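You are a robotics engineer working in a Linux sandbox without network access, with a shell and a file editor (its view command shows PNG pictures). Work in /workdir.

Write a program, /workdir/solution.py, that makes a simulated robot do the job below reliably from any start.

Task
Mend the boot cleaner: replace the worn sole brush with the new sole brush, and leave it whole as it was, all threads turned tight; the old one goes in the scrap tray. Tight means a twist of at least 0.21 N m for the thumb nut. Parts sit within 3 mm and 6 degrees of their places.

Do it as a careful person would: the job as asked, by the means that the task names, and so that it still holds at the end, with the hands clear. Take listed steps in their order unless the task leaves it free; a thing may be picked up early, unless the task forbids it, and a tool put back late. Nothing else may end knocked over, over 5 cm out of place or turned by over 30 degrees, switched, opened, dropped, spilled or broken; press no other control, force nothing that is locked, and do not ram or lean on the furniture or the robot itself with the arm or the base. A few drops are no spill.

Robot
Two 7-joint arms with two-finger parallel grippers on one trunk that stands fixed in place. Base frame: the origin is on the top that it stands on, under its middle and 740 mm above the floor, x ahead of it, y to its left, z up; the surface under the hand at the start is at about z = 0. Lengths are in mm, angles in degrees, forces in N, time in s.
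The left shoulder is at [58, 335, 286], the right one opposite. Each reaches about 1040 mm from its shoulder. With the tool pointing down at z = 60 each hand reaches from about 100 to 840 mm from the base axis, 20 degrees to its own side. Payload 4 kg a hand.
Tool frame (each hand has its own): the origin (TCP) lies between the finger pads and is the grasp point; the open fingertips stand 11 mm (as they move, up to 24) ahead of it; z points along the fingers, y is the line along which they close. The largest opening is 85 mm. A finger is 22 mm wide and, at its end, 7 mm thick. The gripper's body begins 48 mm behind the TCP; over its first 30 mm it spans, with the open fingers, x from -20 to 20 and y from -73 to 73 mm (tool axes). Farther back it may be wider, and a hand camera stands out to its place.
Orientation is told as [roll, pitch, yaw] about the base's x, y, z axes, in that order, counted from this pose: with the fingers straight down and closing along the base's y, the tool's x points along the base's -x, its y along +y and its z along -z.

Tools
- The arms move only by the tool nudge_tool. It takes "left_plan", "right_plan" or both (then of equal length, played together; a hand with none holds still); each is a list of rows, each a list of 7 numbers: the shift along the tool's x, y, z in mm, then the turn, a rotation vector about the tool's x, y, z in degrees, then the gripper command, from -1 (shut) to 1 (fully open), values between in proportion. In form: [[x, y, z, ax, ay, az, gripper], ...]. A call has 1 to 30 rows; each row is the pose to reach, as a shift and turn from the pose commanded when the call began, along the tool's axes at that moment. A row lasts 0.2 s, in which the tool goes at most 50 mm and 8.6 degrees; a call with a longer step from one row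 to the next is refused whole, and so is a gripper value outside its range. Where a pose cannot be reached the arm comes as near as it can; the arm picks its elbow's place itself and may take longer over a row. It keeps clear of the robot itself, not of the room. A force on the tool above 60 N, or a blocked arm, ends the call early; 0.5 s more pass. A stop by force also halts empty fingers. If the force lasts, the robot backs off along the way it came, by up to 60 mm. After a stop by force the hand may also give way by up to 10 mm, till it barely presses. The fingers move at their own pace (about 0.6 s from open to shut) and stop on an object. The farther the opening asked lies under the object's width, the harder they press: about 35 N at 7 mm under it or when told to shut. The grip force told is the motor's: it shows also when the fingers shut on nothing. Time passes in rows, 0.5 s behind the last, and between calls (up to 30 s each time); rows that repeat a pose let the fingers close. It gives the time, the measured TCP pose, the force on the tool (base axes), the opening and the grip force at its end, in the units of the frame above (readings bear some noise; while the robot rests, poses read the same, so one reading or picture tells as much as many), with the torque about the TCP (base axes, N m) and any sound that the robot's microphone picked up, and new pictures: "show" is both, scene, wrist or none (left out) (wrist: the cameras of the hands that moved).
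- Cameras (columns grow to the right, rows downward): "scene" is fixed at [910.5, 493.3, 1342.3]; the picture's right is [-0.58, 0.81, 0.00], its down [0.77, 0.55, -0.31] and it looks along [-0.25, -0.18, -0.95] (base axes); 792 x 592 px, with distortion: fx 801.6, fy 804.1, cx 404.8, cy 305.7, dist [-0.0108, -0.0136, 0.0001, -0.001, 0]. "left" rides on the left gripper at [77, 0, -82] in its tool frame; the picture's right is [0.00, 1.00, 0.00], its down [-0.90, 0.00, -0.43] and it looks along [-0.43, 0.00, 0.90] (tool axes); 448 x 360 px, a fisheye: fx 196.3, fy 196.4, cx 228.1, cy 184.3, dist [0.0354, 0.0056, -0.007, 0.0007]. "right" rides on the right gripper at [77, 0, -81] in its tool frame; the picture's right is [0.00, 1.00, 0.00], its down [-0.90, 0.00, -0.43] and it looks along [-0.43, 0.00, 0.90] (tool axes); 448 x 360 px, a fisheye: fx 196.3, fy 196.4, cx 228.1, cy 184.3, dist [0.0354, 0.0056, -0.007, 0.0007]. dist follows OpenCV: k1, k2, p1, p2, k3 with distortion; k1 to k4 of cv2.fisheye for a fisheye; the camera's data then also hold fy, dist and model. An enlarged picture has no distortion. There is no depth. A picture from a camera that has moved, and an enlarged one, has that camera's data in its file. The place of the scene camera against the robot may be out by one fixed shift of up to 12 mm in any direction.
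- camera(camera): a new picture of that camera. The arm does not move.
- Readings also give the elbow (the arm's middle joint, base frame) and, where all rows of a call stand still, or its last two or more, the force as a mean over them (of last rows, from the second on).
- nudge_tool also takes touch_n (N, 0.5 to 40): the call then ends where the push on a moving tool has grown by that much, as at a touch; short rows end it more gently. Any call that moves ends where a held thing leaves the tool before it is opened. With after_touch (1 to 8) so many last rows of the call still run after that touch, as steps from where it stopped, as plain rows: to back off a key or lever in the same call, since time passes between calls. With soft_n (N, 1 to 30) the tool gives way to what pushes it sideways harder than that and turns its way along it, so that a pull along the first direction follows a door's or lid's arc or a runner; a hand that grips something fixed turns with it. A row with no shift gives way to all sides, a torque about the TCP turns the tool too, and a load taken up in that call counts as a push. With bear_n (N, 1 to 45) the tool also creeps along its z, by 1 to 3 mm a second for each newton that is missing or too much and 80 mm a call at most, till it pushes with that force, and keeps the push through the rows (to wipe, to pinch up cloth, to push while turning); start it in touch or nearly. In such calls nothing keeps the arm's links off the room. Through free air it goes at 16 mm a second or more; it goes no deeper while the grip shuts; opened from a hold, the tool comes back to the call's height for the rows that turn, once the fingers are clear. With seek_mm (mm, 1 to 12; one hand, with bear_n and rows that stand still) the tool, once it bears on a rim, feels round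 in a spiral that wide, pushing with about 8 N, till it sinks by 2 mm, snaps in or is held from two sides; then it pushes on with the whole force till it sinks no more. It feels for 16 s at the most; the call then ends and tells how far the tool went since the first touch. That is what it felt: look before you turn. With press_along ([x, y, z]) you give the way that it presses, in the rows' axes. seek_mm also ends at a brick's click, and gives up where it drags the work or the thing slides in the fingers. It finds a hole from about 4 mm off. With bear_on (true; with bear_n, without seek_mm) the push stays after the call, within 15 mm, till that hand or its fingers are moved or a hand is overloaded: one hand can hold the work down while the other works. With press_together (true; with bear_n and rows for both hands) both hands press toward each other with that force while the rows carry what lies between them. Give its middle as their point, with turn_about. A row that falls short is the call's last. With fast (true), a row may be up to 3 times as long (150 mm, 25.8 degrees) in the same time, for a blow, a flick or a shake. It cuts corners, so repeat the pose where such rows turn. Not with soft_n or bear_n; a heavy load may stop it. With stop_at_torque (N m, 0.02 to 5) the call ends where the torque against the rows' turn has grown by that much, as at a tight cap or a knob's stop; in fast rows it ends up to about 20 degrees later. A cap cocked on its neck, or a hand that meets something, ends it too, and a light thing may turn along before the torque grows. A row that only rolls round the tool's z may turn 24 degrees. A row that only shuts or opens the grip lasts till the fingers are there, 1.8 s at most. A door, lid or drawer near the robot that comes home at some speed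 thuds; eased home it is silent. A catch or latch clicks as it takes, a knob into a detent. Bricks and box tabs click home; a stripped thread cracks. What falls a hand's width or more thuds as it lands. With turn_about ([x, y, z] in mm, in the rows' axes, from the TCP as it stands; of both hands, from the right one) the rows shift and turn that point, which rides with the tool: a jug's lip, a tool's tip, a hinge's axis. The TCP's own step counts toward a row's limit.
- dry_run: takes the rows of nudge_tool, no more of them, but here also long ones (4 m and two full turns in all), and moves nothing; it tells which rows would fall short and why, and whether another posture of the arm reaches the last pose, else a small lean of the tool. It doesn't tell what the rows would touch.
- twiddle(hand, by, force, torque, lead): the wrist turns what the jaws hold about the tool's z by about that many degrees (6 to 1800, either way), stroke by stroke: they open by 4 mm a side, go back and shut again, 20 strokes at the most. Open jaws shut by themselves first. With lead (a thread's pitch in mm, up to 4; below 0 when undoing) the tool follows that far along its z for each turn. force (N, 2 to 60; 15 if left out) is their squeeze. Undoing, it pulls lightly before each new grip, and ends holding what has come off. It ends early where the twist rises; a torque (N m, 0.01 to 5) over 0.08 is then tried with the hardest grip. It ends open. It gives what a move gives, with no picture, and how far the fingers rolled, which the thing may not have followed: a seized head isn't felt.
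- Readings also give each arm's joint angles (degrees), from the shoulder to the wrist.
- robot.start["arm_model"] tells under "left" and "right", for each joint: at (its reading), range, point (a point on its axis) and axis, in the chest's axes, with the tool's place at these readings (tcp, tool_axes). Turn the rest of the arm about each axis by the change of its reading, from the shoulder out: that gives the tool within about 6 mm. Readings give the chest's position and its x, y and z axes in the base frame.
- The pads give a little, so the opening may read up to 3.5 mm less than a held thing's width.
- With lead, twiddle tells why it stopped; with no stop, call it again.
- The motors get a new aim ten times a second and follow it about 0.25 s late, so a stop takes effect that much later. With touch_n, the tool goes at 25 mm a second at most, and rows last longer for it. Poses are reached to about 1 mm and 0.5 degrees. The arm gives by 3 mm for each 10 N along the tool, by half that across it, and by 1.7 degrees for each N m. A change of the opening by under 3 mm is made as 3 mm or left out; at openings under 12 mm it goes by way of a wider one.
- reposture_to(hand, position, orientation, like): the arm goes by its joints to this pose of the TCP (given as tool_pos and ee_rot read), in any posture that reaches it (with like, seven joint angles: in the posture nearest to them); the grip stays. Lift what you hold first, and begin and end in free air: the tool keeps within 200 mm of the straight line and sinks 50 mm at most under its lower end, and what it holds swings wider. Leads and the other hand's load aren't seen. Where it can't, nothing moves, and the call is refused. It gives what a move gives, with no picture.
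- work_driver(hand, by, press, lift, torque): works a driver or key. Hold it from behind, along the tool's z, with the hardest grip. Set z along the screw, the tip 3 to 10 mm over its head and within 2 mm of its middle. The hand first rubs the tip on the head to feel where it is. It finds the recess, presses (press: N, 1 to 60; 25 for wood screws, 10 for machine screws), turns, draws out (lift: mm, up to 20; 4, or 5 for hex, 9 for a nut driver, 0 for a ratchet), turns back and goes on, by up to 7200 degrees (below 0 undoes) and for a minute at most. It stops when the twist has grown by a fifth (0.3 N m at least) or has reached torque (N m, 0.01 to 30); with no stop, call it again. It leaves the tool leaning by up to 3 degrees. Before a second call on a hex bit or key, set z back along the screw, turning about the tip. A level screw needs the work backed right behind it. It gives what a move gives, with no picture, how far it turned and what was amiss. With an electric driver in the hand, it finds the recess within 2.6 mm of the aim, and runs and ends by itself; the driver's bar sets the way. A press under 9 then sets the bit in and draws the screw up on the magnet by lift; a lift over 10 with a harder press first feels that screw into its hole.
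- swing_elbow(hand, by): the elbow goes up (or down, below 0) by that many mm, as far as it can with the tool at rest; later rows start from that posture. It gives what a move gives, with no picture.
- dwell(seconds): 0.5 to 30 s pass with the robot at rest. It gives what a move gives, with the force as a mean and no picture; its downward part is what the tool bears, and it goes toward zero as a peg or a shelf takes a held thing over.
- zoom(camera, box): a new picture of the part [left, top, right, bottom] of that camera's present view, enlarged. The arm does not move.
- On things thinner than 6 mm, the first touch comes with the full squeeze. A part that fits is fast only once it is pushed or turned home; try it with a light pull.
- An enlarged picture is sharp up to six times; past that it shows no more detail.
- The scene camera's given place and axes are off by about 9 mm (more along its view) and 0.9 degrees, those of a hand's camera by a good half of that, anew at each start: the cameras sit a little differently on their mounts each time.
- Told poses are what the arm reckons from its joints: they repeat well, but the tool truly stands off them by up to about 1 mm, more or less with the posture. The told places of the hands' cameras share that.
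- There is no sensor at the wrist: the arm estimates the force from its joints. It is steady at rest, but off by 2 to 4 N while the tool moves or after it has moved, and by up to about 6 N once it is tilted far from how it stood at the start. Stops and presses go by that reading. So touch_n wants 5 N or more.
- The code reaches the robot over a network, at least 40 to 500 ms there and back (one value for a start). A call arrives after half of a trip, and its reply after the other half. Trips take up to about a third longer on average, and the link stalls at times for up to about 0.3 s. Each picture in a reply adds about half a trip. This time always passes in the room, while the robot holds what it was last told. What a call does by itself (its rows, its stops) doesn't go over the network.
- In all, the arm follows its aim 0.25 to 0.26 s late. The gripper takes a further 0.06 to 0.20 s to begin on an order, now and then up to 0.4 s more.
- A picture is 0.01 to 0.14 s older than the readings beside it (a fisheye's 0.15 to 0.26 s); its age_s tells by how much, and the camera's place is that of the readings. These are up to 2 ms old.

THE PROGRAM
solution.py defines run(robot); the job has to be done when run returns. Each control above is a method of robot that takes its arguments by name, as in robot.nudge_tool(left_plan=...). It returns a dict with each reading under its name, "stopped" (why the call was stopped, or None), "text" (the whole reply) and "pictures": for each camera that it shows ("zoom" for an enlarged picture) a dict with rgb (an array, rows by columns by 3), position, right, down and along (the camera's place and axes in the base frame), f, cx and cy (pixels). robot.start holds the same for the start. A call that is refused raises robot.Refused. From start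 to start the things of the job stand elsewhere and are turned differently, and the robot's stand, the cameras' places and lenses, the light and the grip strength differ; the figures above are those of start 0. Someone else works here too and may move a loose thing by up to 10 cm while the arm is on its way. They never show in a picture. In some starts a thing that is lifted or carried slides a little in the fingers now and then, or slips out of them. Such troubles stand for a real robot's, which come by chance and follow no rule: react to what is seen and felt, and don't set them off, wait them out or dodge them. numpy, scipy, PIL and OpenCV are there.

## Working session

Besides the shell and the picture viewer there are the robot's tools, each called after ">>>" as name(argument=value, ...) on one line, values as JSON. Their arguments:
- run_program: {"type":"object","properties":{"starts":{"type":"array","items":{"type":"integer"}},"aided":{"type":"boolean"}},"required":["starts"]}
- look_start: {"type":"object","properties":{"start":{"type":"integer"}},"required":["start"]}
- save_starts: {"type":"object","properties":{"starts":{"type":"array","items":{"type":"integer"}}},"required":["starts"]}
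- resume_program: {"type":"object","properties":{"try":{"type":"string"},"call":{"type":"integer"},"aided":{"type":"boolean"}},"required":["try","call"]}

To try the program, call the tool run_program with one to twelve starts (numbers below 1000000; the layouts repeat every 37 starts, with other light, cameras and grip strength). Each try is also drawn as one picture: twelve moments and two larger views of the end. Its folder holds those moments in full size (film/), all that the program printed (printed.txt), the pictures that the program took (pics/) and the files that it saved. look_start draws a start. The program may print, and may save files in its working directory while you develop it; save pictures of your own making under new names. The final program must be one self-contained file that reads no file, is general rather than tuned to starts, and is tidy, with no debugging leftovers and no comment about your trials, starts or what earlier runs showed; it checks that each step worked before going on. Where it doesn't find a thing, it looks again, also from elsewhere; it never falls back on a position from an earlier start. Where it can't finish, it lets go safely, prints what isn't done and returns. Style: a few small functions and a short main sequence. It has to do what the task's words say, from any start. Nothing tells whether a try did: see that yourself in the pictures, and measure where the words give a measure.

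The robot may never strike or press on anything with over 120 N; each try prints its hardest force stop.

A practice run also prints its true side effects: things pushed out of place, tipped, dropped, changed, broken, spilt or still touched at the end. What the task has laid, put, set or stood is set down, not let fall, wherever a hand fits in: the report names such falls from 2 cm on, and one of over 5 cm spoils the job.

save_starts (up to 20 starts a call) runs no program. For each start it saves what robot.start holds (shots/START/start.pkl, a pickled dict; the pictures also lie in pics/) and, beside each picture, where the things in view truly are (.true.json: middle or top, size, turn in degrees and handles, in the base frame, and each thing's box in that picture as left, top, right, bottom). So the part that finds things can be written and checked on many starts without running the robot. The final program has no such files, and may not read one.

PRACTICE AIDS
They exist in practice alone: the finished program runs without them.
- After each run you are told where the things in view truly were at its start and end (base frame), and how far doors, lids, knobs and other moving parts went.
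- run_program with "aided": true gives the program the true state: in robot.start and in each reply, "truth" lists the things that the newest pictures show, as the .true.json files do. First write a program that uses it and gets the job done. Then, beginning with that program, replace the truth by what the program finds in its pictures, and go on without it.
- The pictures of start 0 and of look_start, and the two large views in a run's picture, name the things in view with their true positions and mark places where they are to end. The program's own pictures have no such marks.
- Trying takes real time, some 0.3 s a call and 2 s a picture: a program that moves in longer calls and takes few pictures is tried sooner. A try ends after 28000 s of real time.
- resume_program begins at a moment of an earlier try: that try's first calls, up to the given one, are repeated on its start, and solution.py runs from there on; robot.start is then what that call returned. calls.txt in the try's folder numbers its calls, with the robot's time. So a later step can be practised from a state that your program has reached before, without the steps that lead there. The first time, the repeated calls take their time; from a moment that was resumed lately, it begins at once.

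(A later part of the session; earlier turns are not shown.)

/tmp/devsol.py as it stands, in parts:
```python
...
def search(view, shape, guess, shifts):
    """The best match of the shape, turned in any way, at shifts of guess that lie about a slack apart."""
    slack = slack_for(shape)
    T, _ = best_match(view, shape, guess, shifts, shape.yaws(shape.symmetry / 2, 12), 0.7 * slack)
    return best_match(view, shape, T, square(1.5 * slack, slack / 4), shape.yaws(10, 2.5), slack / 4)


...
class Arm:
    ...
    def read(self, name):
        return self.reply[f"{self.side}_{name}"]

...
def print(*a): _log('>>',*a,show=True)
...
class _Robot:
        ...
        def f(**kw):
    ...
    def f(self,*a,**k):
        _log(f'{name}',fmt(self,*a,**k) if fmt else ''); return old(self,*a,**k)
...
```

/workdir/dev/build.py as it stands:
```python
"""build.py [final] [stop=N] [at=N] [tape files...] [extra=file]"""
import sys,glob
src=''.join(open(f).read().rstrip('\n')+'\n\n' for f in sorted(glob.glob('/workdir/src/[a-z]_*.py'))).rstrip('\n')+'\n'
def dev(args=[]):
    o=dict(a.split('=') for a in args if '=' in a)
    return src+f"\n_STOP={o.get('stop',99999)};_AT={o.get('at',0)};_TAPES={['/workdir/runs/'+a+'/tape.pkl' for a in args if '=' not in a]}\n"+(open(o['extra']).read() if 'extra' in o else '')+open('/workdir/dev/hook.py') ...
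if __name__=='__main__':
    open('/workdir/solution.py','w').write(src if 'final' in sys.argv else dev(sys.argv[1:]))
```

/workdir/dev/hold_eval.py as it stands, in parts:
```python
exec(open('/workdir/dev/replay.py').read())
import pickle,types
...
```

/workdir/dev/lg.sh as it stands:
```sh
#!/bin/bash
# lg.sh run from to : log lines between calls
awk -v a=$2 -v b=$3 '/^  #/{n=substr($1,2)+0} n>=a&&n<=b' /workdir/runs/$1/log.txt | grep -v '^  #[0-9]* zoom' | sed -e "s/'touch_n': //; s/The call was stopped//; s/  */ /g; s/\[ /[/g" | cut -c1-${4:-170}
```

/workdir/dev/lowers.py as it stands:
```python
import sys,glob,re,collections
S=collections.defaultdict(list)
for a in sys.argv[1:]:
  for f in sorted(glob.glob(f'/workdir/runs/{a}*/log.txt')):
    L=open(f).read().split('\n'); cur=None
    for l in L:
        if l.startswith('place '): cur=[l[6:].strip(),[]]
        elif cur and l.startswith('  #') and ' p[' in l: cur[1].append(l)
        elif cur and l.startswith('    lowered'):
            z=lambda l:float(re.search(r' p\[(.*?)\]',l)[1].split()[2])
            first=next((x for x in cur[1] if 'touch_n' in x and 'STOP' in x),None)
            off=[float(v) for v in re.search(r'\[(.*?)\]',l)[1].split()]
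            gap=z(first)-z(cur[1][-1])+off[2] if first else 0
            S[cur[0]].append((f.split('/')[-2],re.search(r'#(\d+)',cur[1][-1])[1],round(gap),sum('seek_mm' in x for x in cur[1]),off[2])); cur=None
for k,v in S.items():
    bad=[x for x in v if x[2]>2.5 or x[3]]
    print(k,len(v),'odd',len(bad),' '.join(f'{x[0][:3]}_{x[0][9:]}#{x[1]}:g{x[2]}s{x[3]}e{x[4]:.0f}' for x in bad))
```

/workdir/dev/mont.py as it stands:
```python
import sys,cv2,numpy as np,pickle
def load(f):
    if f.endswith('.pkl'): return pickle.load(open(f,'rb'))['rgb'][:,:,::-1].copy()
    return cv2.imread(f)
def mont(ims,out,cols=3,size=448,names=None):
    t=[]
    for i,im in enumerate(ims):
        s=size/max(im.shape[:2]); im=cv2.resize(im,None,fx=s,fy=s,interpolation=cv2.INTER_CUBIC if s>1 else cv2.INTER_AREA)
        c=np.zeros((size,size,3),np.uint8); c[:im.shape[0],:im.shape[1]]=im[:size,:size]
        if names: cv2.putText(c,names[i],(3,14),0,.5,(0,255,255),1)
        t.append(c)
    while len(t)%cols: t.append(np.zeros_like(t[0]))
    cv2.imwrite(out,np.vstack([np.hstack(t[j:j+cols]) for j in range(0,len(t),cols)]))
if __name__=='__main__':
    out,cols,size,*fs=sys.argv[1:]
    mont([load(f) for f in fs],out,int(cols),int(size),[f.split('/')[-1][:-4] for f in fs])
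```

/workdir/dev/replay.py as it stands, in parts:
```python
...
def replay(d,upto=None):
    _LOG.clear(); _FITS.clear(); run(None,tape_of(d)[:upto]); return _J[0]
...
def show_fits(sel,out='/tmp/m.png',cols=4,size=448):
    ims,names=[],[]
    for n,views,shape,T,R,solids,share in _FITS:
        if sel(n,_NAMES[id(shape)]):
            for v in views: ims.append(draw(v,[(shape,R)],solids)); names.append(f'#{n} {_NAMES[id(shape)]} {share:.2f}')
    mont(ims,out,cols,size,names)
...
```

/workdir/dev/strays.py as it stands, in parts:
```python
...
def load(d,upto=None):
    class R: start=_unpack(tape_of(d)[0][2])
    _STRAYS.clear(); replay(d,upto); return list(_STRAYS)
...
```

```bash
cd /workdir; cat dev/truth.py | head -40; bash dev/lg.sh 039_start87 236 266 230
```

```text
"""truth.py run name calls..."""
import pickle,sys
t=pickle.load(open(f'/workdir/runs/{sys.argv[1]}/tape.pkl','rb'))
for n in map(int,sys.argv[3:]):
    print(n,[(x['name'][:10],x['centre'],x['yaw'],x.get('tilt')) for x in t[n][2].get('truth') or [] if any(k in x['name'] for k in sys.argv[2].split(',')) and 'centre' in x])
 fit#236 FRAME [30.4 -175. 0. 150.1 0. 0. ] share 1.00
 #237 l 9 t662.2 p[29.3 -173.6 50.3] r[-0.5 0.1 150.4] F[0.7 -0.8 0.7] Tz-0.02 o85.1/0.1 q3,7 -9,-72 
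 #238 l 1 {6.0} t664.0 p[29.1 -173.8 24.8] r[-0.6 0. 150.4] F[0.4 -0.8 0.1] Tz0.08 o85.1/0.1 q3,7 -8,-72 
 #239 l 1 t665.8 p[29.4 -173.4 25.4] r[-0.5 0.1 150.4] F[0.4 -0.3 0.3] Tz0.07 o71.9/40.8 q3,7 -8,-72 
 fit#240 FRAME [30.9 -174.6 -0. 150.1 0. 0. ] share 1.00
 fit#240 FRAME [30.9 -174.6 -0. 150.1 0. 0. ] share 1.00
 fit#240 FRAME [31. -174.7 -0. 150.1 -0.1 0. ] share 1.00
 hold change [-0.8 0.5 0. 0. 0. -0. ] now [-0.8 0.5 -25. -0. 0. 0. ]
 #241 l 5 {12} t668.5 p[29.6 -174.7 33.9] r[-0.5 0. 150.4] F[1.2 -0.2 -1.9] Tz-0.05 o71.9/41.3 q3,7 -9,-72 
 #242 l 1 {12} t669.7 p[29.3 -174.8 40.3] r[-0.5 0. 150.4] F[1.5 -0.7 -2.2] Tz0.02 o71.9/41.4 q3,7 -9,-72 
place keeper frame base
 #243 l 20 t674.5 p[201.4 -30.7 164.1] r[-0.2 -0.5 80.8] F[0.4 -0.3 -2. ] Tz0.02 o71.9/40.7 q3,7 -29,15 
 fit#244 FRAME [201.9 -30.8 138.5 80.5 0. 0. ] share 0.78
 fit#244 FRAME [201.9 -30.8 138.5 80.5 0. 0. ] share 0.77
 fit#244 FRAME [201.9 -31.2 138.7 80.4 -0.7 -0. ] share 0.87
 hold change [0.6 0. -0.3 -0. 0. 0.3] now [-0.1 0.5 -25.3 0.3 0. 0. ]
 #245 l 3 t676.8 p[203.2 -30.6 154.5] r[-0.1 -0.6 80.3] F[-0.1 0.4 -1.8] Tz-0.02 o71.9/40.9 q3,7 -29,15 
 #246 l 4 t678.5 p[201.7 -31.2 154.8] r[-0.2 -0.5 80.3] F[0.3 0.1 -1.5] Tz-0.01 o71.9/40.5 q3,7 -29,15 
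 #247 l 4 t680.1 p[202.8 -30.6 154.4] r[-0.1 -0.6 80.3] F[1.4 0.8 -1.5] Tz0.1 o71.9/40.8 q3,7 -29,15 
 #248 l 4 t681.8 p[202.2 -31.6 154.6] r[-0.1 -0.6 80.8] F[1. 0.7 -1.2] Tz-0.01 o71.9/40.7 q3,7 -29,15 
 #249 l 4 t683.4 p[202.9 -30. 155.2] r[-0.2 -0.6 80.2] F[0.6 0.1 -1.3] Tz-0.01 o71.9/40.4 q3,7 -29,15 
 #250 l 3 {6.0} t685.9 p[202.3 -31.2 125.6] r[0.1 -0.4 80.2] F[-0.7 -2.7 -3.5] Tz-0.08 o71.9/41.1 q3,7 -28,14 ['STOP2 touch']
 #251 l 2 {'bear_n': 10, 'seek_mm': 4} t693.7 p[202.2 -29.1 55. ] r[-0.2 2.4 80.8] F[0.4 -0.2 -0.2] Tz-0.01 o71.9/40.9 q3,7 -22,8 ['the left: [-0.7, 1.5, -6.5]', 'STOP2 it sank and bears again, or is held from two sides']
 #252 l 7 {6.0} t695.1 p[202.4 -29.2 55.2] r[-0.2 2.4 80.8] F[0.8 0.4 -0.6] Tz-0.01 o71.9/40.9 q3,7 -22,8 ['STOP3 touch']
 lowered keeper frame off [1.9 0.3 -0.4 -0.2 2.4 1. ]
 #253 l 1 t696.4 p[202.6 -29.5 55. ] r[-0.2 2.5 80.8] F[1. 0.4 1.1] Tz0.06 o85.1/0.1 q3,7 -22,8 
 #254 l 1 {15} t698.5 p[202.2 -29.7 85.2] r[-0.2 2.5 80.8] F[0.8 0. 0.7] Tz-0.05 o85.1/0.0 q3,7 -25,10 
sits keeper frame
locate base
 #255 l 9 t701.1 p[201.9 -31.3 180.4] r[-0.1 0.2 79.8] F[0.6 -0.3 -0.3] Tz-0.08 o85.1/0.1 q3,7 -32,17 
 fit#256 BASE [203.1 -31.3 0. 80.2 0. 0. ] share 1.00
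 fit#257 FRAME [203.2 -30.6 30. 80.5 0. 0. ] share 1.00
move side brush base
locate base
 #258 l 9 t704.9 p[184.9 -129.8 180.1] r[0. 0.2 80.3] F[0.6 0. 0.4] Tz0.0 o85.1/0.1 q3,7 -29,10 
 fit#259 BASE [204.1 -29.3 0. 80.1 0. 0. ] share 0.94
pick side brush
locate side brush
 #260 l 17 t709.8 p[288.4 -170. 136.2] r[-0.1 0.2 0.2] F[1.7 -0.8 0.6] Tz0.14 o74.4/0.1 q3,7 -46,89 
 #261 l swing_elbow {'by': 200} t712.0 p[288.8 -170. 136.3] r[-0.1 0.2 0.2] F[1.9 -0.6 0. ] Tz-0.09 o74.4/0.0 q3,7 -15,106 ['left hand out of reach, approached as far as the arm can: row 1']
 fit#262 SIDE_BRUSH [290.6 -168.4 0. -0.5 0. 0. ] share 0.77
 #263 l 8 t715.0 p[289.7 -168.7 105.7] r[-0.1 0.2 -0.3] F[0.4 -0.2 0.7] Tz0.04 o74.4/0.0 q3,7 -15,106 
 #264 l 1 {6.0} t717.4 p[289.7 -168.7 66.3] r[-0.1 0.2 -0.3] F[-0.5 0.8 1.1] Tz-0.04 o74.4/0.1 q3,7 -15,105 
 #265 l 1 t718.9 p[289.5 -168.6 66.1] r[-0.1 0.2 -0.3] F[-0.6 0.9 1.6] Tz-0.02 o49.9/40.1 q3,7 -15,105 
 fit#266 SIDE_BRUSH [291.1 -167.7 -0.7 -0.6 0. 0. ] share 0.81
 fit#266 SIDE_BRUSH [291.1 -167.7 -0.7 -0.6 0. 0. ] share 0.81
 fit#266 SIDE_BRUSH [291. -167.6 -0.4 -0.6 -0.3 0. ] share 0.82
 hold change [0.2 0.7 -0.7 -0. 0. -0.1] now [0.2 0.7 -66.7 -0.1 0. 0. ]
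```

```bash
cd /workdir; python3 dev/lowers.py 039 | cut -c1-200 | head -120; cat src/b_shapes.py
```

```text
thumb nut 24 odd 1 039_45#137:g20s0e-0
side brush 26 odd 0 
keeper frame 12 odd 0 
worn sole brush scrap tray 12 odd 0 
new sole brush base 12 odd 3 039_38#261:g6s1e1 039_44#226:g6s1e1 039_88#263:g22s4e23
keeper frame base 11 odd 4 039_44#251:g79s1e2 039_46#248:g77s1e0 039_50#246:g80s1e0 039_87#252:g70s1e-0
side brush base 22 odd 18 039_38#306:g76s1e0 039_38#328:g75s1e-0 039_39#281:g92s1e2 039_39#336:g75s1e-1 039_41#291:g4s0e-1 039_43#269:g88s1e-1 039_43#295:g73s1e-2 039_44#277:g77s1e2 039_44#306:g76s1e1
thumb nut base 20 odd 7 039_39#359:g4s1e-2 039_43#318:g3s1e-2 039_44#332:g6s1e0 039_49#325:g4s1e-1 039_50#387:g4s1e-1 039_54#341:g4s1e-2 039_54#390:g4s1e-2
worn sole brush 1 odd 0 
new sole brush 9 odd 9 039_88#270:g33s0e32 039_88#276:g32s0e32 039_88#282:g31s0e31 039_88#288:g31s0e31 039_88#294:g31s0e31 039_88#300:g31s0e31 039_88#306:g30s0e30 039_88#312:g30s0e30 039_88#318:g31s0e

# ---------------------------------------------------------------- the parts' shapes

class Outline:
    """The rim of an upright prism with round corners, as points with outward normals.

    cue names the colour in which the inside stands out from what lies round it.
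    """

    def __init__(self, length, width, radius, bottom, top, cue, x=0.0, count=80):
        t = (np.arange(count) + 0.5) / count
        a, b, arc = length / 2 - radius, width / 2 - radius, np.pi / 2 * radius
        ends = np.cumsum([0] + [2 * b, arc, 2 * a, arc] * 2)
        knots = np.repeat([[a, -b], [a, b], [-a, b], [-a, -b], [a, -b]], 2, axis=0)[1:]
        angle = np.interp(t * ends[-1], ends, np.repeat(np.arange(5), 2)[:-1] * np.pi / 2)
        self.normals = np.c_[np.cos(angle), np.sin(angle), 0 * t]
        core = [np.interp(t * ends[-1], ends, knots[:, k]) for k in (0, 1)]
        self.points = np.c_[core[0] + x, core[1], 0 * t + top] + radius * self.normals
        self.drop, self.cue = top - bottom, cue

    def silhouette(self, eye):
        """The rim seen from eye (part frame): the bottom one where the side shows."""
        facing = ((eye[..., None, :] - self.points) * self.normals).sum(-1) > 0
        return self.points - facing[..., None] * [0, 0, self.drop]


def block(length, width, bottom, top, x=0.0, y=0.0):
    return np.array([[x - length / 2, y - width / 2, bottom], [x + length / 2, y + width / 2, top]])


def disc(radius, bottom, top):
    return np.concatenate([apply(pose(yaw=yaw), grid([radius], [0], [bottom, top])) for yaw in range(0, 360, 20)])


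def underside(blocks, T, pitch=15):
    """Points spread over the faces that look down when the blocks stand at T."""
    points = []
    for box in blocks:
        lattice = grid(*(np.linspace(a, b, 2 + int((b - a) / pitch)) for a, b in box.T))
        below = lattice - T[2, :3]
        points.append(lattice[((below < box[0] - 0.2) | (below > box[1] + 0.2)).any(1)])
    return apply(T, np.concatenate(points))


def lowest(blocks, T):
    return min(apply(T, grid(*box.T))[:, 2].min() for box in blocks)


def hand_blocks(opening):
    """The room that a hand takes: fingers, links, body, camera and wrist."""
    tip = np.interp(opening, [30, 50, 72, 85], [24, 21, 16, 11])
    jaws = [part for side in (1, -1) for part in (
        block(22, 10, -tip, 40, y=side * (opening / 2 + 5)),
        block(38, 28, 30 - tip, 80, y=side * (opening / 2 + 14)))]
    return jaws + [block(70, 80, 60, 150), block(130, 110, 150, 300)]


CAMERA, PAD = block(40, 50, 68, 110, x=-77), 14.0


class Shape:
    """What a thing looks like (outlines), the room it takes (blocks) and how it is gripped."""

    def __init__(self, outlines, blocks, symmetry=180, width=0.0, grip_height=0.0, grip_shifts=(0,)):
        self.outlines, self.blocks, self.width = outlines, blocks, width
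        self.turns = [pose(yaw=yaw) for yaw in range(0, 360, symmetry)]
        self.symmetry, self.round = symmetry, symmetry < 90
        self.grips = [pose(yaw=yaw) @ pose(x, 0, grip_height)
                      for x in grip_shifts for yaw in range(0, 360, min(symmetry, 180))]
        bounds = np.array([np.min(blocks, axis=(0, 1)), np.max(blocks, axis=(0, 1))])
        (self.length, _, self.height), self.corners = np.ptp(bounds, axis=0), grid(*bounds.T)
        self.core = np.array([bounds[:, 0].mean(), 0, grip_height - PAD])

    def yaws(self, reach, pitch):
        return [pose(yaw=yaw) for yaw in span(0 if self.round else reach, pitch)]


POST_X, POST_TOP, THREAD_START, THREAD_END, LEAD = 100.0, 123.0, 117.0, 109.0, 1.25
BASE = Shape([Outline(270, 140, 20, 1, 10.8, "green", count=160)],
             [block(262, 132, 0, 14), block(8, 8, 14, POST_TOP, POST_X), block(8, 8, 14, POST_TOP, -POST_X)])
TRAY = Shape([Outline(220, 110, 10, 0, 30, "red")], [block(214, 104, 0, 30)])
NEW_BRUSH, WORN_BRUSH = (
    Shape([Outline(170.2, 50.2, 0.5, 0, 15.6, cue, count=320)], [block(170, 50, 0, 16), block(130, 46, 16, 41)],
          width=50, grip_height=25, grip_shifts=(15, 26)) for cue in ("warm", "any"))
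FRAME = Shape([Outline(244.3, 72.3, 0.5, 4, 4, "any", count=160), Outline(142, 44.6, 0.5, 3, 4, "any"),
               Outline(9, 9, 4.5, 4, 4, "any", POST_X, 20), Outline(9, 9, 4.5, 4, 4, "any", -POST_X, 20)],
              [block(244, 72, 0, 4), block(122, 6, 4, 24, y=34), block(122, 6, 4, 24, y=-34)],
              width=72, grip_height=25, grip_shifts=(0, 25))
SIDE_BRUSH = Shape([Outline(29.5, 49.4, 1, 1, 75, "warm"), Outline(9.8, 9.8, 4.9, 75, 75, "dark", count=24)],
                   [block(30, 50, 0, 75), block(25, 46, 32, 72, x=27.5)], 360, width=50, grip_height=66)
NUT = Shape([Outline(28.7, 28.7, 14.35, 5.7, 16, "warm", count=60),
             Outline(9.5, 9.5, 4.75, 16.3, 16.3, "dark", count=24)],
            [block(26, 26, 5.7, 16), block(14, 14, 0, 5.7)], 30, width=30, grip_height=27)

# The small parts' convex pieces, and the ways in which they may come to rest: their axis' tilt and the turn about it.
PIECES = {NUT: [disc(14.7, 5.7, 16), disc(7, 0, 5.7)],
          SIDE_BRUSH: [grid(*block(30, 50, 0, 75).T), grid(*block(24, 42, 37, 72, x=27).T)]}
RESTS = {NUT: [(0, 0), (90, 0), (179, 0)],
         SIDE_BRUSH: [(0, 0), (56, 0), (90, 0), (90, 90), (90, 180), (90, 270), (179, 180)]}


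class Thing:
    """A thing on the table or, while it is seated, on the cleaner's base."""

    def __init__(self, name, shape, base=None, seat=None, seated=False):
        self.name, self.shape, self.base, self.seat, self.seated = name, shape, base, seat, seated
        self.loose_pose, self.spot, self.astray = None, None, False

    @property
    def pose(self):
        return self.base.pose @ self.seat if self.seated and self.base.pose is not None else self.loose_pose

    @pose.setter
    def pose(self, T):
        self.loose_pose, self.seated = T, False

    @property
    def solids(self):
        return [] if self.pose is None else [(self.pose, box) for box in self.shape.blocks]


def leaning(part, middle, toward, lean):
    """A hand with its pads round the level pose middle, leaning toward a bearing, its tips above the part's foot."""
    hand = pose(*middle[:3, 3], toward, lean) @ pose(z=PAD, yaw=yaw_of(middle) - toward)
    tips = lowest(hand_blocks(part.shape.width) + hand_blocks(part.shape.width + 24), hand)
    return raised(hand, max(0, lowest(part.shape.blocks, part.pose) + 2 - tips))
```

```bash
cd /workdir; cat dev/lowers.py; for r in 038 037 036 035; do echo == $r; python3 dev/lowers.py $r | grep -E "side brush base|frame base" | cut -c1-330; done;  python3 dev/lowers.py 039 | grep -E "side brush base" 
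```

```text
import sys,glob,re,collections
S=collections.defaultdict(list)
for a in sys.argv[1:]:
  for f in sorted(glob.glob(f'/workdir/runs/{a}*/log.txt')):
    L=open(f).read().split('\n'); cur=None
    for l in L:
        if l.startswith('place '): cur=[l[6:].strip(),[]]
        elif cur and l.startswith('  #') and ' p[' in l: cur[1].append(l)
        elif cur and l.startswith('    lowered'):
            z=lambda l:float(re.search(r' p\[(.*?)\]',l)[1].split()[2])
            first=next((x for x in cur[1] if 'touch_n' in x and 'STOP' in x),None)
            off=[float(v) for v in re.search(r'\[(.*?)\]',l)[1].split()]
            gap=z(first)-z(cur[1][-1])+off[2] if first else 0
            S[cur[0]].append((f.split('/')[-2],re.search(r'#(\d+)',cur[1][-1])[1],round(gap),sum('seek_mm' in x for x in cur[1]),off[2])); cur=None
for k,v in S.items():
    bad=[x for x in v if x[2]>2.5 or x[3]]
    print(k,len(v),'odd',len(bad),' '.join(f'{x[0][:3]}_{x[0][9:]}#{x[1]}:g{x[2]}s{x[3]}e{x[4]:.0f}' for x in bad))
== 038
keeper frame base 10 odd 2 038_61#241:g79s1e-0 038_83#259:g80s1e1
side brush base 18 odd 17 038_55#295:g90s2e0 038_55#327:g75s1e-0 038_58#266:g76s1e1 038_58#292:g76s1e0 038_60#299:g74s1e-1 038_61#271:g89s1e-1 038_61#301:g4s0e-1 038_62#253:g89s1e0 038_62#280:g75s1e0 038_74#357:g90s2e0 038_74#432:g76s1e0 038_78#286:g75s1e-0 038_78#310:g75s1e-1 038_81#277:g90s1e-0 038_81#310:g75s1e-0 038_83#288:g
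== 037
== 036
keeper frame base 11 odd 5 036_74#249:g84s4e22 036_74#274:g81s1e2 036_76#230:g79s1e0 036_80#240:g76s1e-2 036_83#236:g92s4e61
side brush base 16 odd 14 036_74#302:g90s2e1 036_74#327:g77s1e1 036_76#252:g75s1e0 036_76#276:g74s1e-1 036_78#351:g89s2e-1 036_80#284:g74s1e-1 036_84#278:g5s0e-0 036_84#304:g75s1e-0 036_86#244:g3s0e-1 036_86#279:g89s1e-1 036_89#241:g75s1e-1 036_89#266:g76s1e1 036_90#262:g91s2e1 036_90#290:g90s2e1
== 035
side brush base 22 odd 18 039_38#306:g76s1e0 039_38#328:g75s1e-0 039_39#281:g92s1e2 039_39#336:g75s1e-1 039_41#291:g4s0e-1 039_43#269:g88s1e-1 039_43#295:g73s1e-2 039_44#277:g77s1e2 039_44#306:g76s1e1 039_45#320:g76s1e0 039_45#353:g4s0e-1 039_46#281:g90s1e0 039_46#307:g76s1e1 039_49#272:g75s1e0 039_50#325:g89s2e-0 039_50#361:g5s0e-1 039_54#312:g74s1e-1 039_87#287:g89s1e4
```

```bash
cd /workdir; python3 dev/truth.py 039_start87 "base,side,keeper" 256 259 262 266 270 | cut -c1-900; python3 - <<'E'
import pickle
t=pickle.load(open('/workdir/runs/039_start87/tape.pkl','rb'))
print(t[270][2]['truth'])
E
```

```text
256 [('boot clean', [202.0, -31.0, 62.0], 81.0, 0), ('keeper fra', [202.0, -30.0, 42.0], 81.0, 0), ('side brush', [302.0, -169.0, 38.0], 0.0, 0), ('side brush', [124.0, 186.0, 38.0], -150.0, 0)]
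259 [('boot clean', [202.0, -31.0, 62.0], 81.0, 0), ('keeper fra', [202.0, -30.0, 42.0], 81.0, 0), ('side brush', [302.0, -169.0, 38.0], 0.0, 0), ('side brush', [124.0, 186.0, 38.0], -150.0, 0)]
262 [('boot clean', [202.0, -31.0, 62.0], 81.0, 0), ('keeper fra', [202.0, -30.0, 42.0], 81.0, 0), ('side brush', [302.0, -169.0, 38.0], 0.0, 0), ('side brush', [124.0, 186.0, 38.0], -150.0, 0)]
266 [('boot clean', [202.0, -31.0, 62.0], 81.0, 0), ('keeper fra', [202.0, -30.0, 42.0], 81.0, 0), ('side brush', [302.0, -169.0, 38.0], 0.0, 0), ('side brush', [124.0, 186.0, 38.0], -150.0, 0)]
270 [('boot clean', [202.0, -31.0, 62.0], 81.0, 0), ('keeper fra', [202.0, -30.0, 42.0], 81.0, 0), ('side brush', [188.0, -116.0, 176.0], 80.0, 0), ('side brush', [124.0, 186.0, 38.0], -150.0, 0)]
[{'name': 'boot cleaner base', 'centre': [202.0, -31.0, 62.0], 'size': [270.0, 140.0, 123.0], 'yaw': 81.0, 'tilt': 0, 'foot_top_z': [0.0, 123.0]}, {'name': 'keeper frame', 'centre': [202.0, -30.0, 42.0], 'size': [244.0, 72.0, 24.0], 'yaw': 81.0, 'tilt': 0, 'foot_top_z': [30.0, 54.0]}, {'name': 'new sole brush', 'centre': [202.0, -31.0, 34.0], 'size': [170.0, 50.0, 40.0], 'yaw': 81.0, 'tilt': 0, 'foot_top_z': [14.0, 54.0]}, {'name': 'side brush', 'centre': [188.0, -116.0, 176.0], 'size': [54.0, 50.0, 75.0], 'yaw': 80.0, 'tilt': 0, 'foot_top_z': [139.0, 214.0]}, {'name': 'side brush', 'centre': [124.0, 186.0, 38.0], 'size': [54.0, 50.0, 75.0], 'yaw': -150.0, 'tilt': 0, 'foot_top_z': [0.0, 75.0]}, {'name': 'thumb nut', 'centre': [84.0, 95.0, 8.0], 'size': [30.0, 30.0, 16.0], 'yaw': 120.0, 'tilt': 0, 'foot_top_z': [0.0, 16.0]}, {'name': 'thumb nut', 'centre': [204.0, 161.0, 8.0], 'size': [30.0, 30.0, 16.0], 'yaw': 45.0, 'tilt': 0, 'foot_top_z': [0.0, 16.0]}, {'name': 'worn sole brush', 'centre': [225.0, -330.0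, 24.0], 'size': [170.0, 50.0, 40.0], 'yaw': 90.0, 'tilt': 0, 'foot_top_z': [4.0, 44.0]}, {'name': 'scrap', 'top': [225.0, -330.0, 4.0], 'size': [214.0, 104.0], 'yaw': 90.0}, {'name': 'scrap tray', 'centre': [225.0, -330.0, 15.0], 'size': [220.0, 110.0, 30.0], 'yaw': 90.0, 'tilt': 0, 'foot_top_z': [0.0, 30.0]}, {'name': 'leaflet', 'centre': [-210.0, -84.0, 133.0], 'size': [420.0, 193.0, 265.0], 'yaw': 82.0, 'tilt': 0, 'foot_top_z': [0.0, 265.0]}]
```

```bash
cd /workdir; ls runs/039_start87/ runs/039_start87/pics | head -20; cat dev/replay.py | head -70
```

```text
runs/039_start87/:
calls.txt
film
film.png
log.txt
pics
printed.txt
solution.py
tape.pkl

runs/039_start87/pics:
000_left.json
000_left.png
000_right.json
000_right.png
000_scene.json
000_scene.png
007_left.json
007_left.png
011_left.json
"""exec me; replay(run_dir) runs the present source on a recorded tape."""
import sys,pickle,glob,time
sys.path.insert(0,'/workdir/dev')
from mont import mont
import build
open('/tmp/devsol.py','w').write(build.dev())
exec(compile(build.dev(),'/tmp/devsol.py','exec'))
def tape_of(d): return pickle.load(open(f'/workdir/runs/{d}/tape.pkl','rb'))
def replay(d,upto=None):
    _LOG.clear(); _FITS.clear(); run(None,tape_of(d)[:upto]); return _J[0]
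def draw(view,items,solids=[],k=1.5):
    im=cv2.resize(view.lens['rgb'][:,:,::-1].copy(),None,fx=k,fy=k,interpolation=cv2.INTER_CUBIC)
    for shape,T in items:
        for o in shape.outlines:
            P=apply(T,o.silhouette(apply(inv(T),view.pose[:3,3]))); h=hidden(view.pose[:3,3],P,solids+view.solids+[(T,b) for b in shape.blocks])
            for u,hh in zip(view.project(P),h):
                if np.abs(u).max()<5000: cv2.circle(im,tuple(np.round(((u+.5)*k-.5)*16).astype(int)),20,(255,120,0) if hh else (255,0,255),-1,cv2.LINE_AA,4)
    return im
def show_fits(sel,out='/tmp/m.png',cols=4,size=448):
    ims,names=[],[]
    for n,views,shape,T,R,solids,share in _FITS:
        if sel(n,_NAMES[id(shape)]):
            for v in views: ims.append(draw(v,[(shape,R)],solids)); names.append(f'#{n} {_NAMES[id(shape)]} {share:.2f}')
    mont(ims,out,cols,size,names)
def chart(job):
    im=np.zeros((*CELLS,3),np.uint8); im[job.table.bare]=(150,150,150); im[job.table.tall]=(0,0,200)
    im[relief(job.solids())>0]=(0,160,0)
    im[relief([(t.spot,b) for t in job.things if t.spot is not None for b in t.shape.blocks])>0]=(0,220,255)
    return im[::-1,::-1].copy()
```

```bash
cd /workdir; ls runs/039_start87/pics | grep png | tr '\n' ' ' ; python3 - <<'E'
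import sys; sys.path.insert(0,'dev')
from mont import mont
import cv2,glob
fs=[f for f in sorted(glob.glob('runs/039_start87/pics/*.png')) if any(k in f for k in ('/236','/240','/257','/259','/270','/256'))]
print(fs)
mont([cv2.imread(f) for f in fs],'/tmp/m.png',3,600,[f[-14:] for f in fs])
E
```

```text
000_left.png 000_right.png 000_scene.png 007_left.png 011_left.png 015_left.png 017_zoom.png 022_zoom.png 025_zoom.png 029_zoom.png 033_zoom.png 035_zoom.png 038_zoom.png 041_zoom.png 087_zoom.png 091_zoom.png 093_zoom.png 098_zoom.png 102_zoom.png 105_zoom.png 107_zoom.png 109_zoom.png 117_zoom.png 125_zoom.png 159_zoom.png 168_zoom.png 175_zoom.png 183_zoom.png 190_zoom.png 198_zoom.png 210_zoom.png 218_zoom.png 225_zoom.png 227_zoom.png 242_zoom.png 249_zoom.png 251_zoom.png 255_zoom.png 261_zoom.png 272_zoom.png 273_zoom.png 279_zoom.png 281_zoom.png 285_zoom.png 289_zoom.png 302_zoom.png 303_zoom.png 305_zoom.png 308_zoom.png 312_zoom.png 317_zoom.png 339_zoom.png 347_zoom.png 349_zoom.png 353_zoom.png 360_left.png 362_zoom.png 365_zoom.png 367_zoom.png 377_right.png 384_zoom.png 386_zoom.png 389_zoom.png 399_right.png 406_zoom.png 408_zoom.png 411_zoom.png 421_right.png 429_zoom.png 431_zoom.png 433_zoom.png 442_right.png 449_zoom.png 451_zoom.png 454_zoom.png 464_right.png 471_zoom.png 473_zoom.png 476_zoom.png 486_right.png 492_zoom.png 495_zoom.png 498_zoom.png 507_right.png 513_zoom.png 515_zoom.png 517_zoom.png 528_right.png 534_zoom.png 536_zoom.png 539_zoom.png 550_right.png 556_zoom.png 558_zoom.png 561_zoom.png 571_right.png 578_zoom.png 580_zoom.png 583_zoom.png 593_right.png 599_zoom.png 602_zoom.png 604_zoom.png []Traceback (most recent call last):
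  File "<stdin>", line 6, in <module>
  File "/workdir/dev/mont.py", line 13, in mont
    cv2.imwrite(out,np.vstack([np.hstack(t[j:j+cols]) for j in range(0,len(t),cols)]))
                    ~~~~~~~~~^^^^^^^^^^^^^^^^^^^^^^^^^^^^^^^^^^^^^^^^^^^^^^^^^^^^^^^^
    return _nx.concatenate(arrs, 0, dtype=dtype, casting=casting)
           ~~~~~~~~~~~~~~~^^^^^^^^^^^^^^^^^^^^^^^^^^^^^^^^^^^^^^^
ValueError: need at least one array to concatenate
```

View /tmp/m.png

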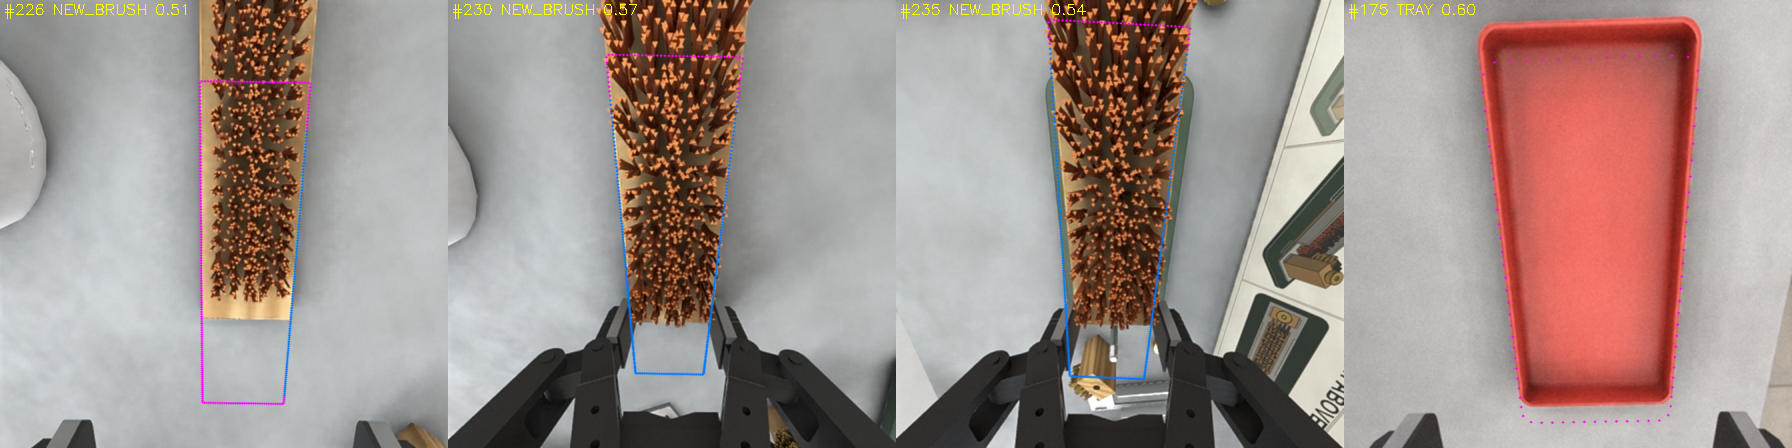

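```bash
cd /workdir; cat > /tmp/q.py <<'E'
exec(open('/workdir/dev/replay.py').read())
import io,contextlib
with contextlib.redirect_stdout(io.StringIO()):
    try: replay('039_start87',272)
    except BaseException as e: print(e)
show_fits(lambda n,s: n in (236,256,257,259,262) or (n==270), cols=3,size=620)
E
python3 /tmp/q.py 2>&1 | tail -3
```

```text
(no output)
```

View /tmp/m.png

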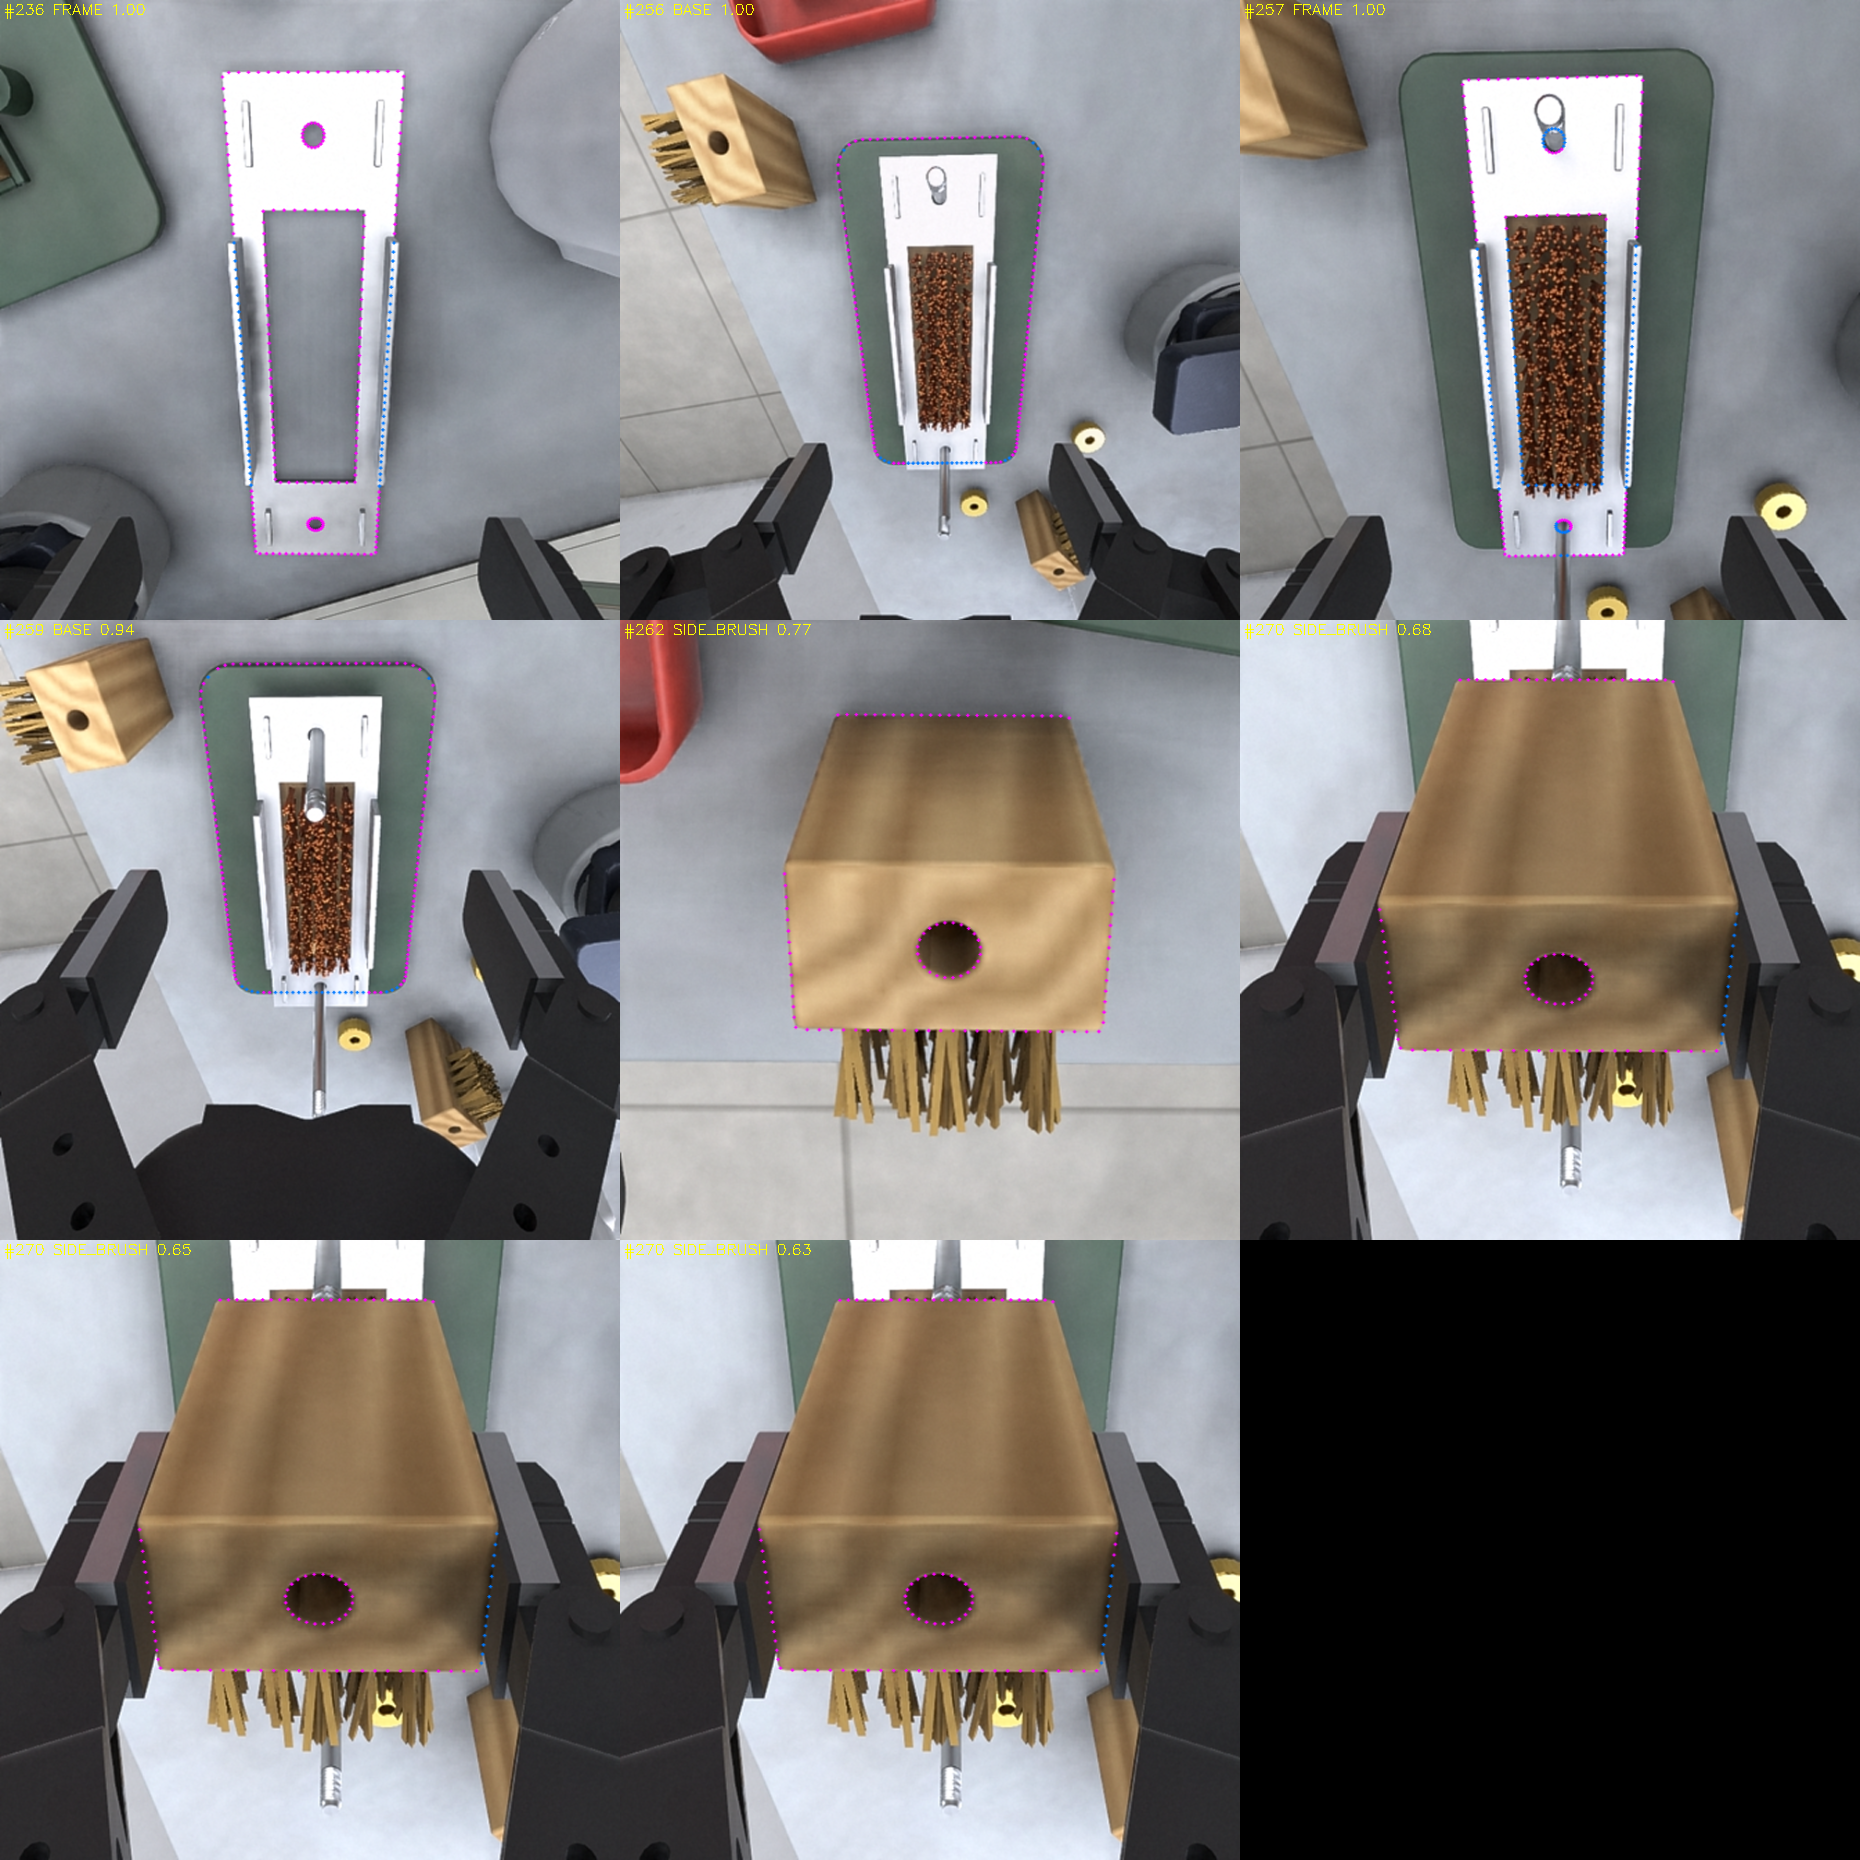

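```bash
cd /workdir; cat > dev/bias.py <<'E'
import sys,glob,re,collections,numpy as np
S=collections.defaultdict(list)
for a in sys.argv[1:]:
  for f in sorted(glob.glob(f'/workdir/runs/{a}*/log.txt')):
    cur=None
    for l in open(f):
        if l.startswith('place '): cur=l[6:].strip()
        elif cur and l.startswith('    lowered'):
            S[cur].append([float(v) for v in re.search(r'\[(.*?)\]',l)[1].split()]); cur=None
np.set_printoptions(precision=2,suppress=True)
for k,v in S.items():
    if 'base' in k:
        v=np.array(v); v=v[np.abs(v[:,2])<2.5]; print(k,len(v),v.mean(0),v.std(0))
E
python3 dev/bias.py 039 038 036 035; grep -n "lowered" dev/*.py | head -3; grep -h "lowered side brush" runs/039*/log.txt | wc -l
```

```text
new sole brush base 32 [ 0.07  0.38  0.23 -0.02 -0.04  0.02] [0.6  0.8  0.98 0.25 0.39 0.45]
keeper frame base 30 [-0.03  0.07  0.24  0.04  0.05  0.06] [0.69 0.75 0.8  0.17 0.55 0.32]
side brush base 55 [-1.08  0.13 -0.16 -0.01 -0.09 -0.05] [1.2  0.83 0.82 0.27 0.55 0.25]
thumb nut base 54 [-0.23  0.28 -0.62 -0.    0.07  0.  ] [1.08 0.73 0.85 0.23 0.29 0.34]
dev/bias.py:8:        elif cur and l.startswith('    lowered'):
dev/hook.py:69:    r=_lo(s,hand,*a); _log('    lowered',s.arm.load.name,'off',step_between(hand,s.arm.pose)); return r
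dev/lowers.py:9:        elif cur and l.startswith('    lowered'):
48
```

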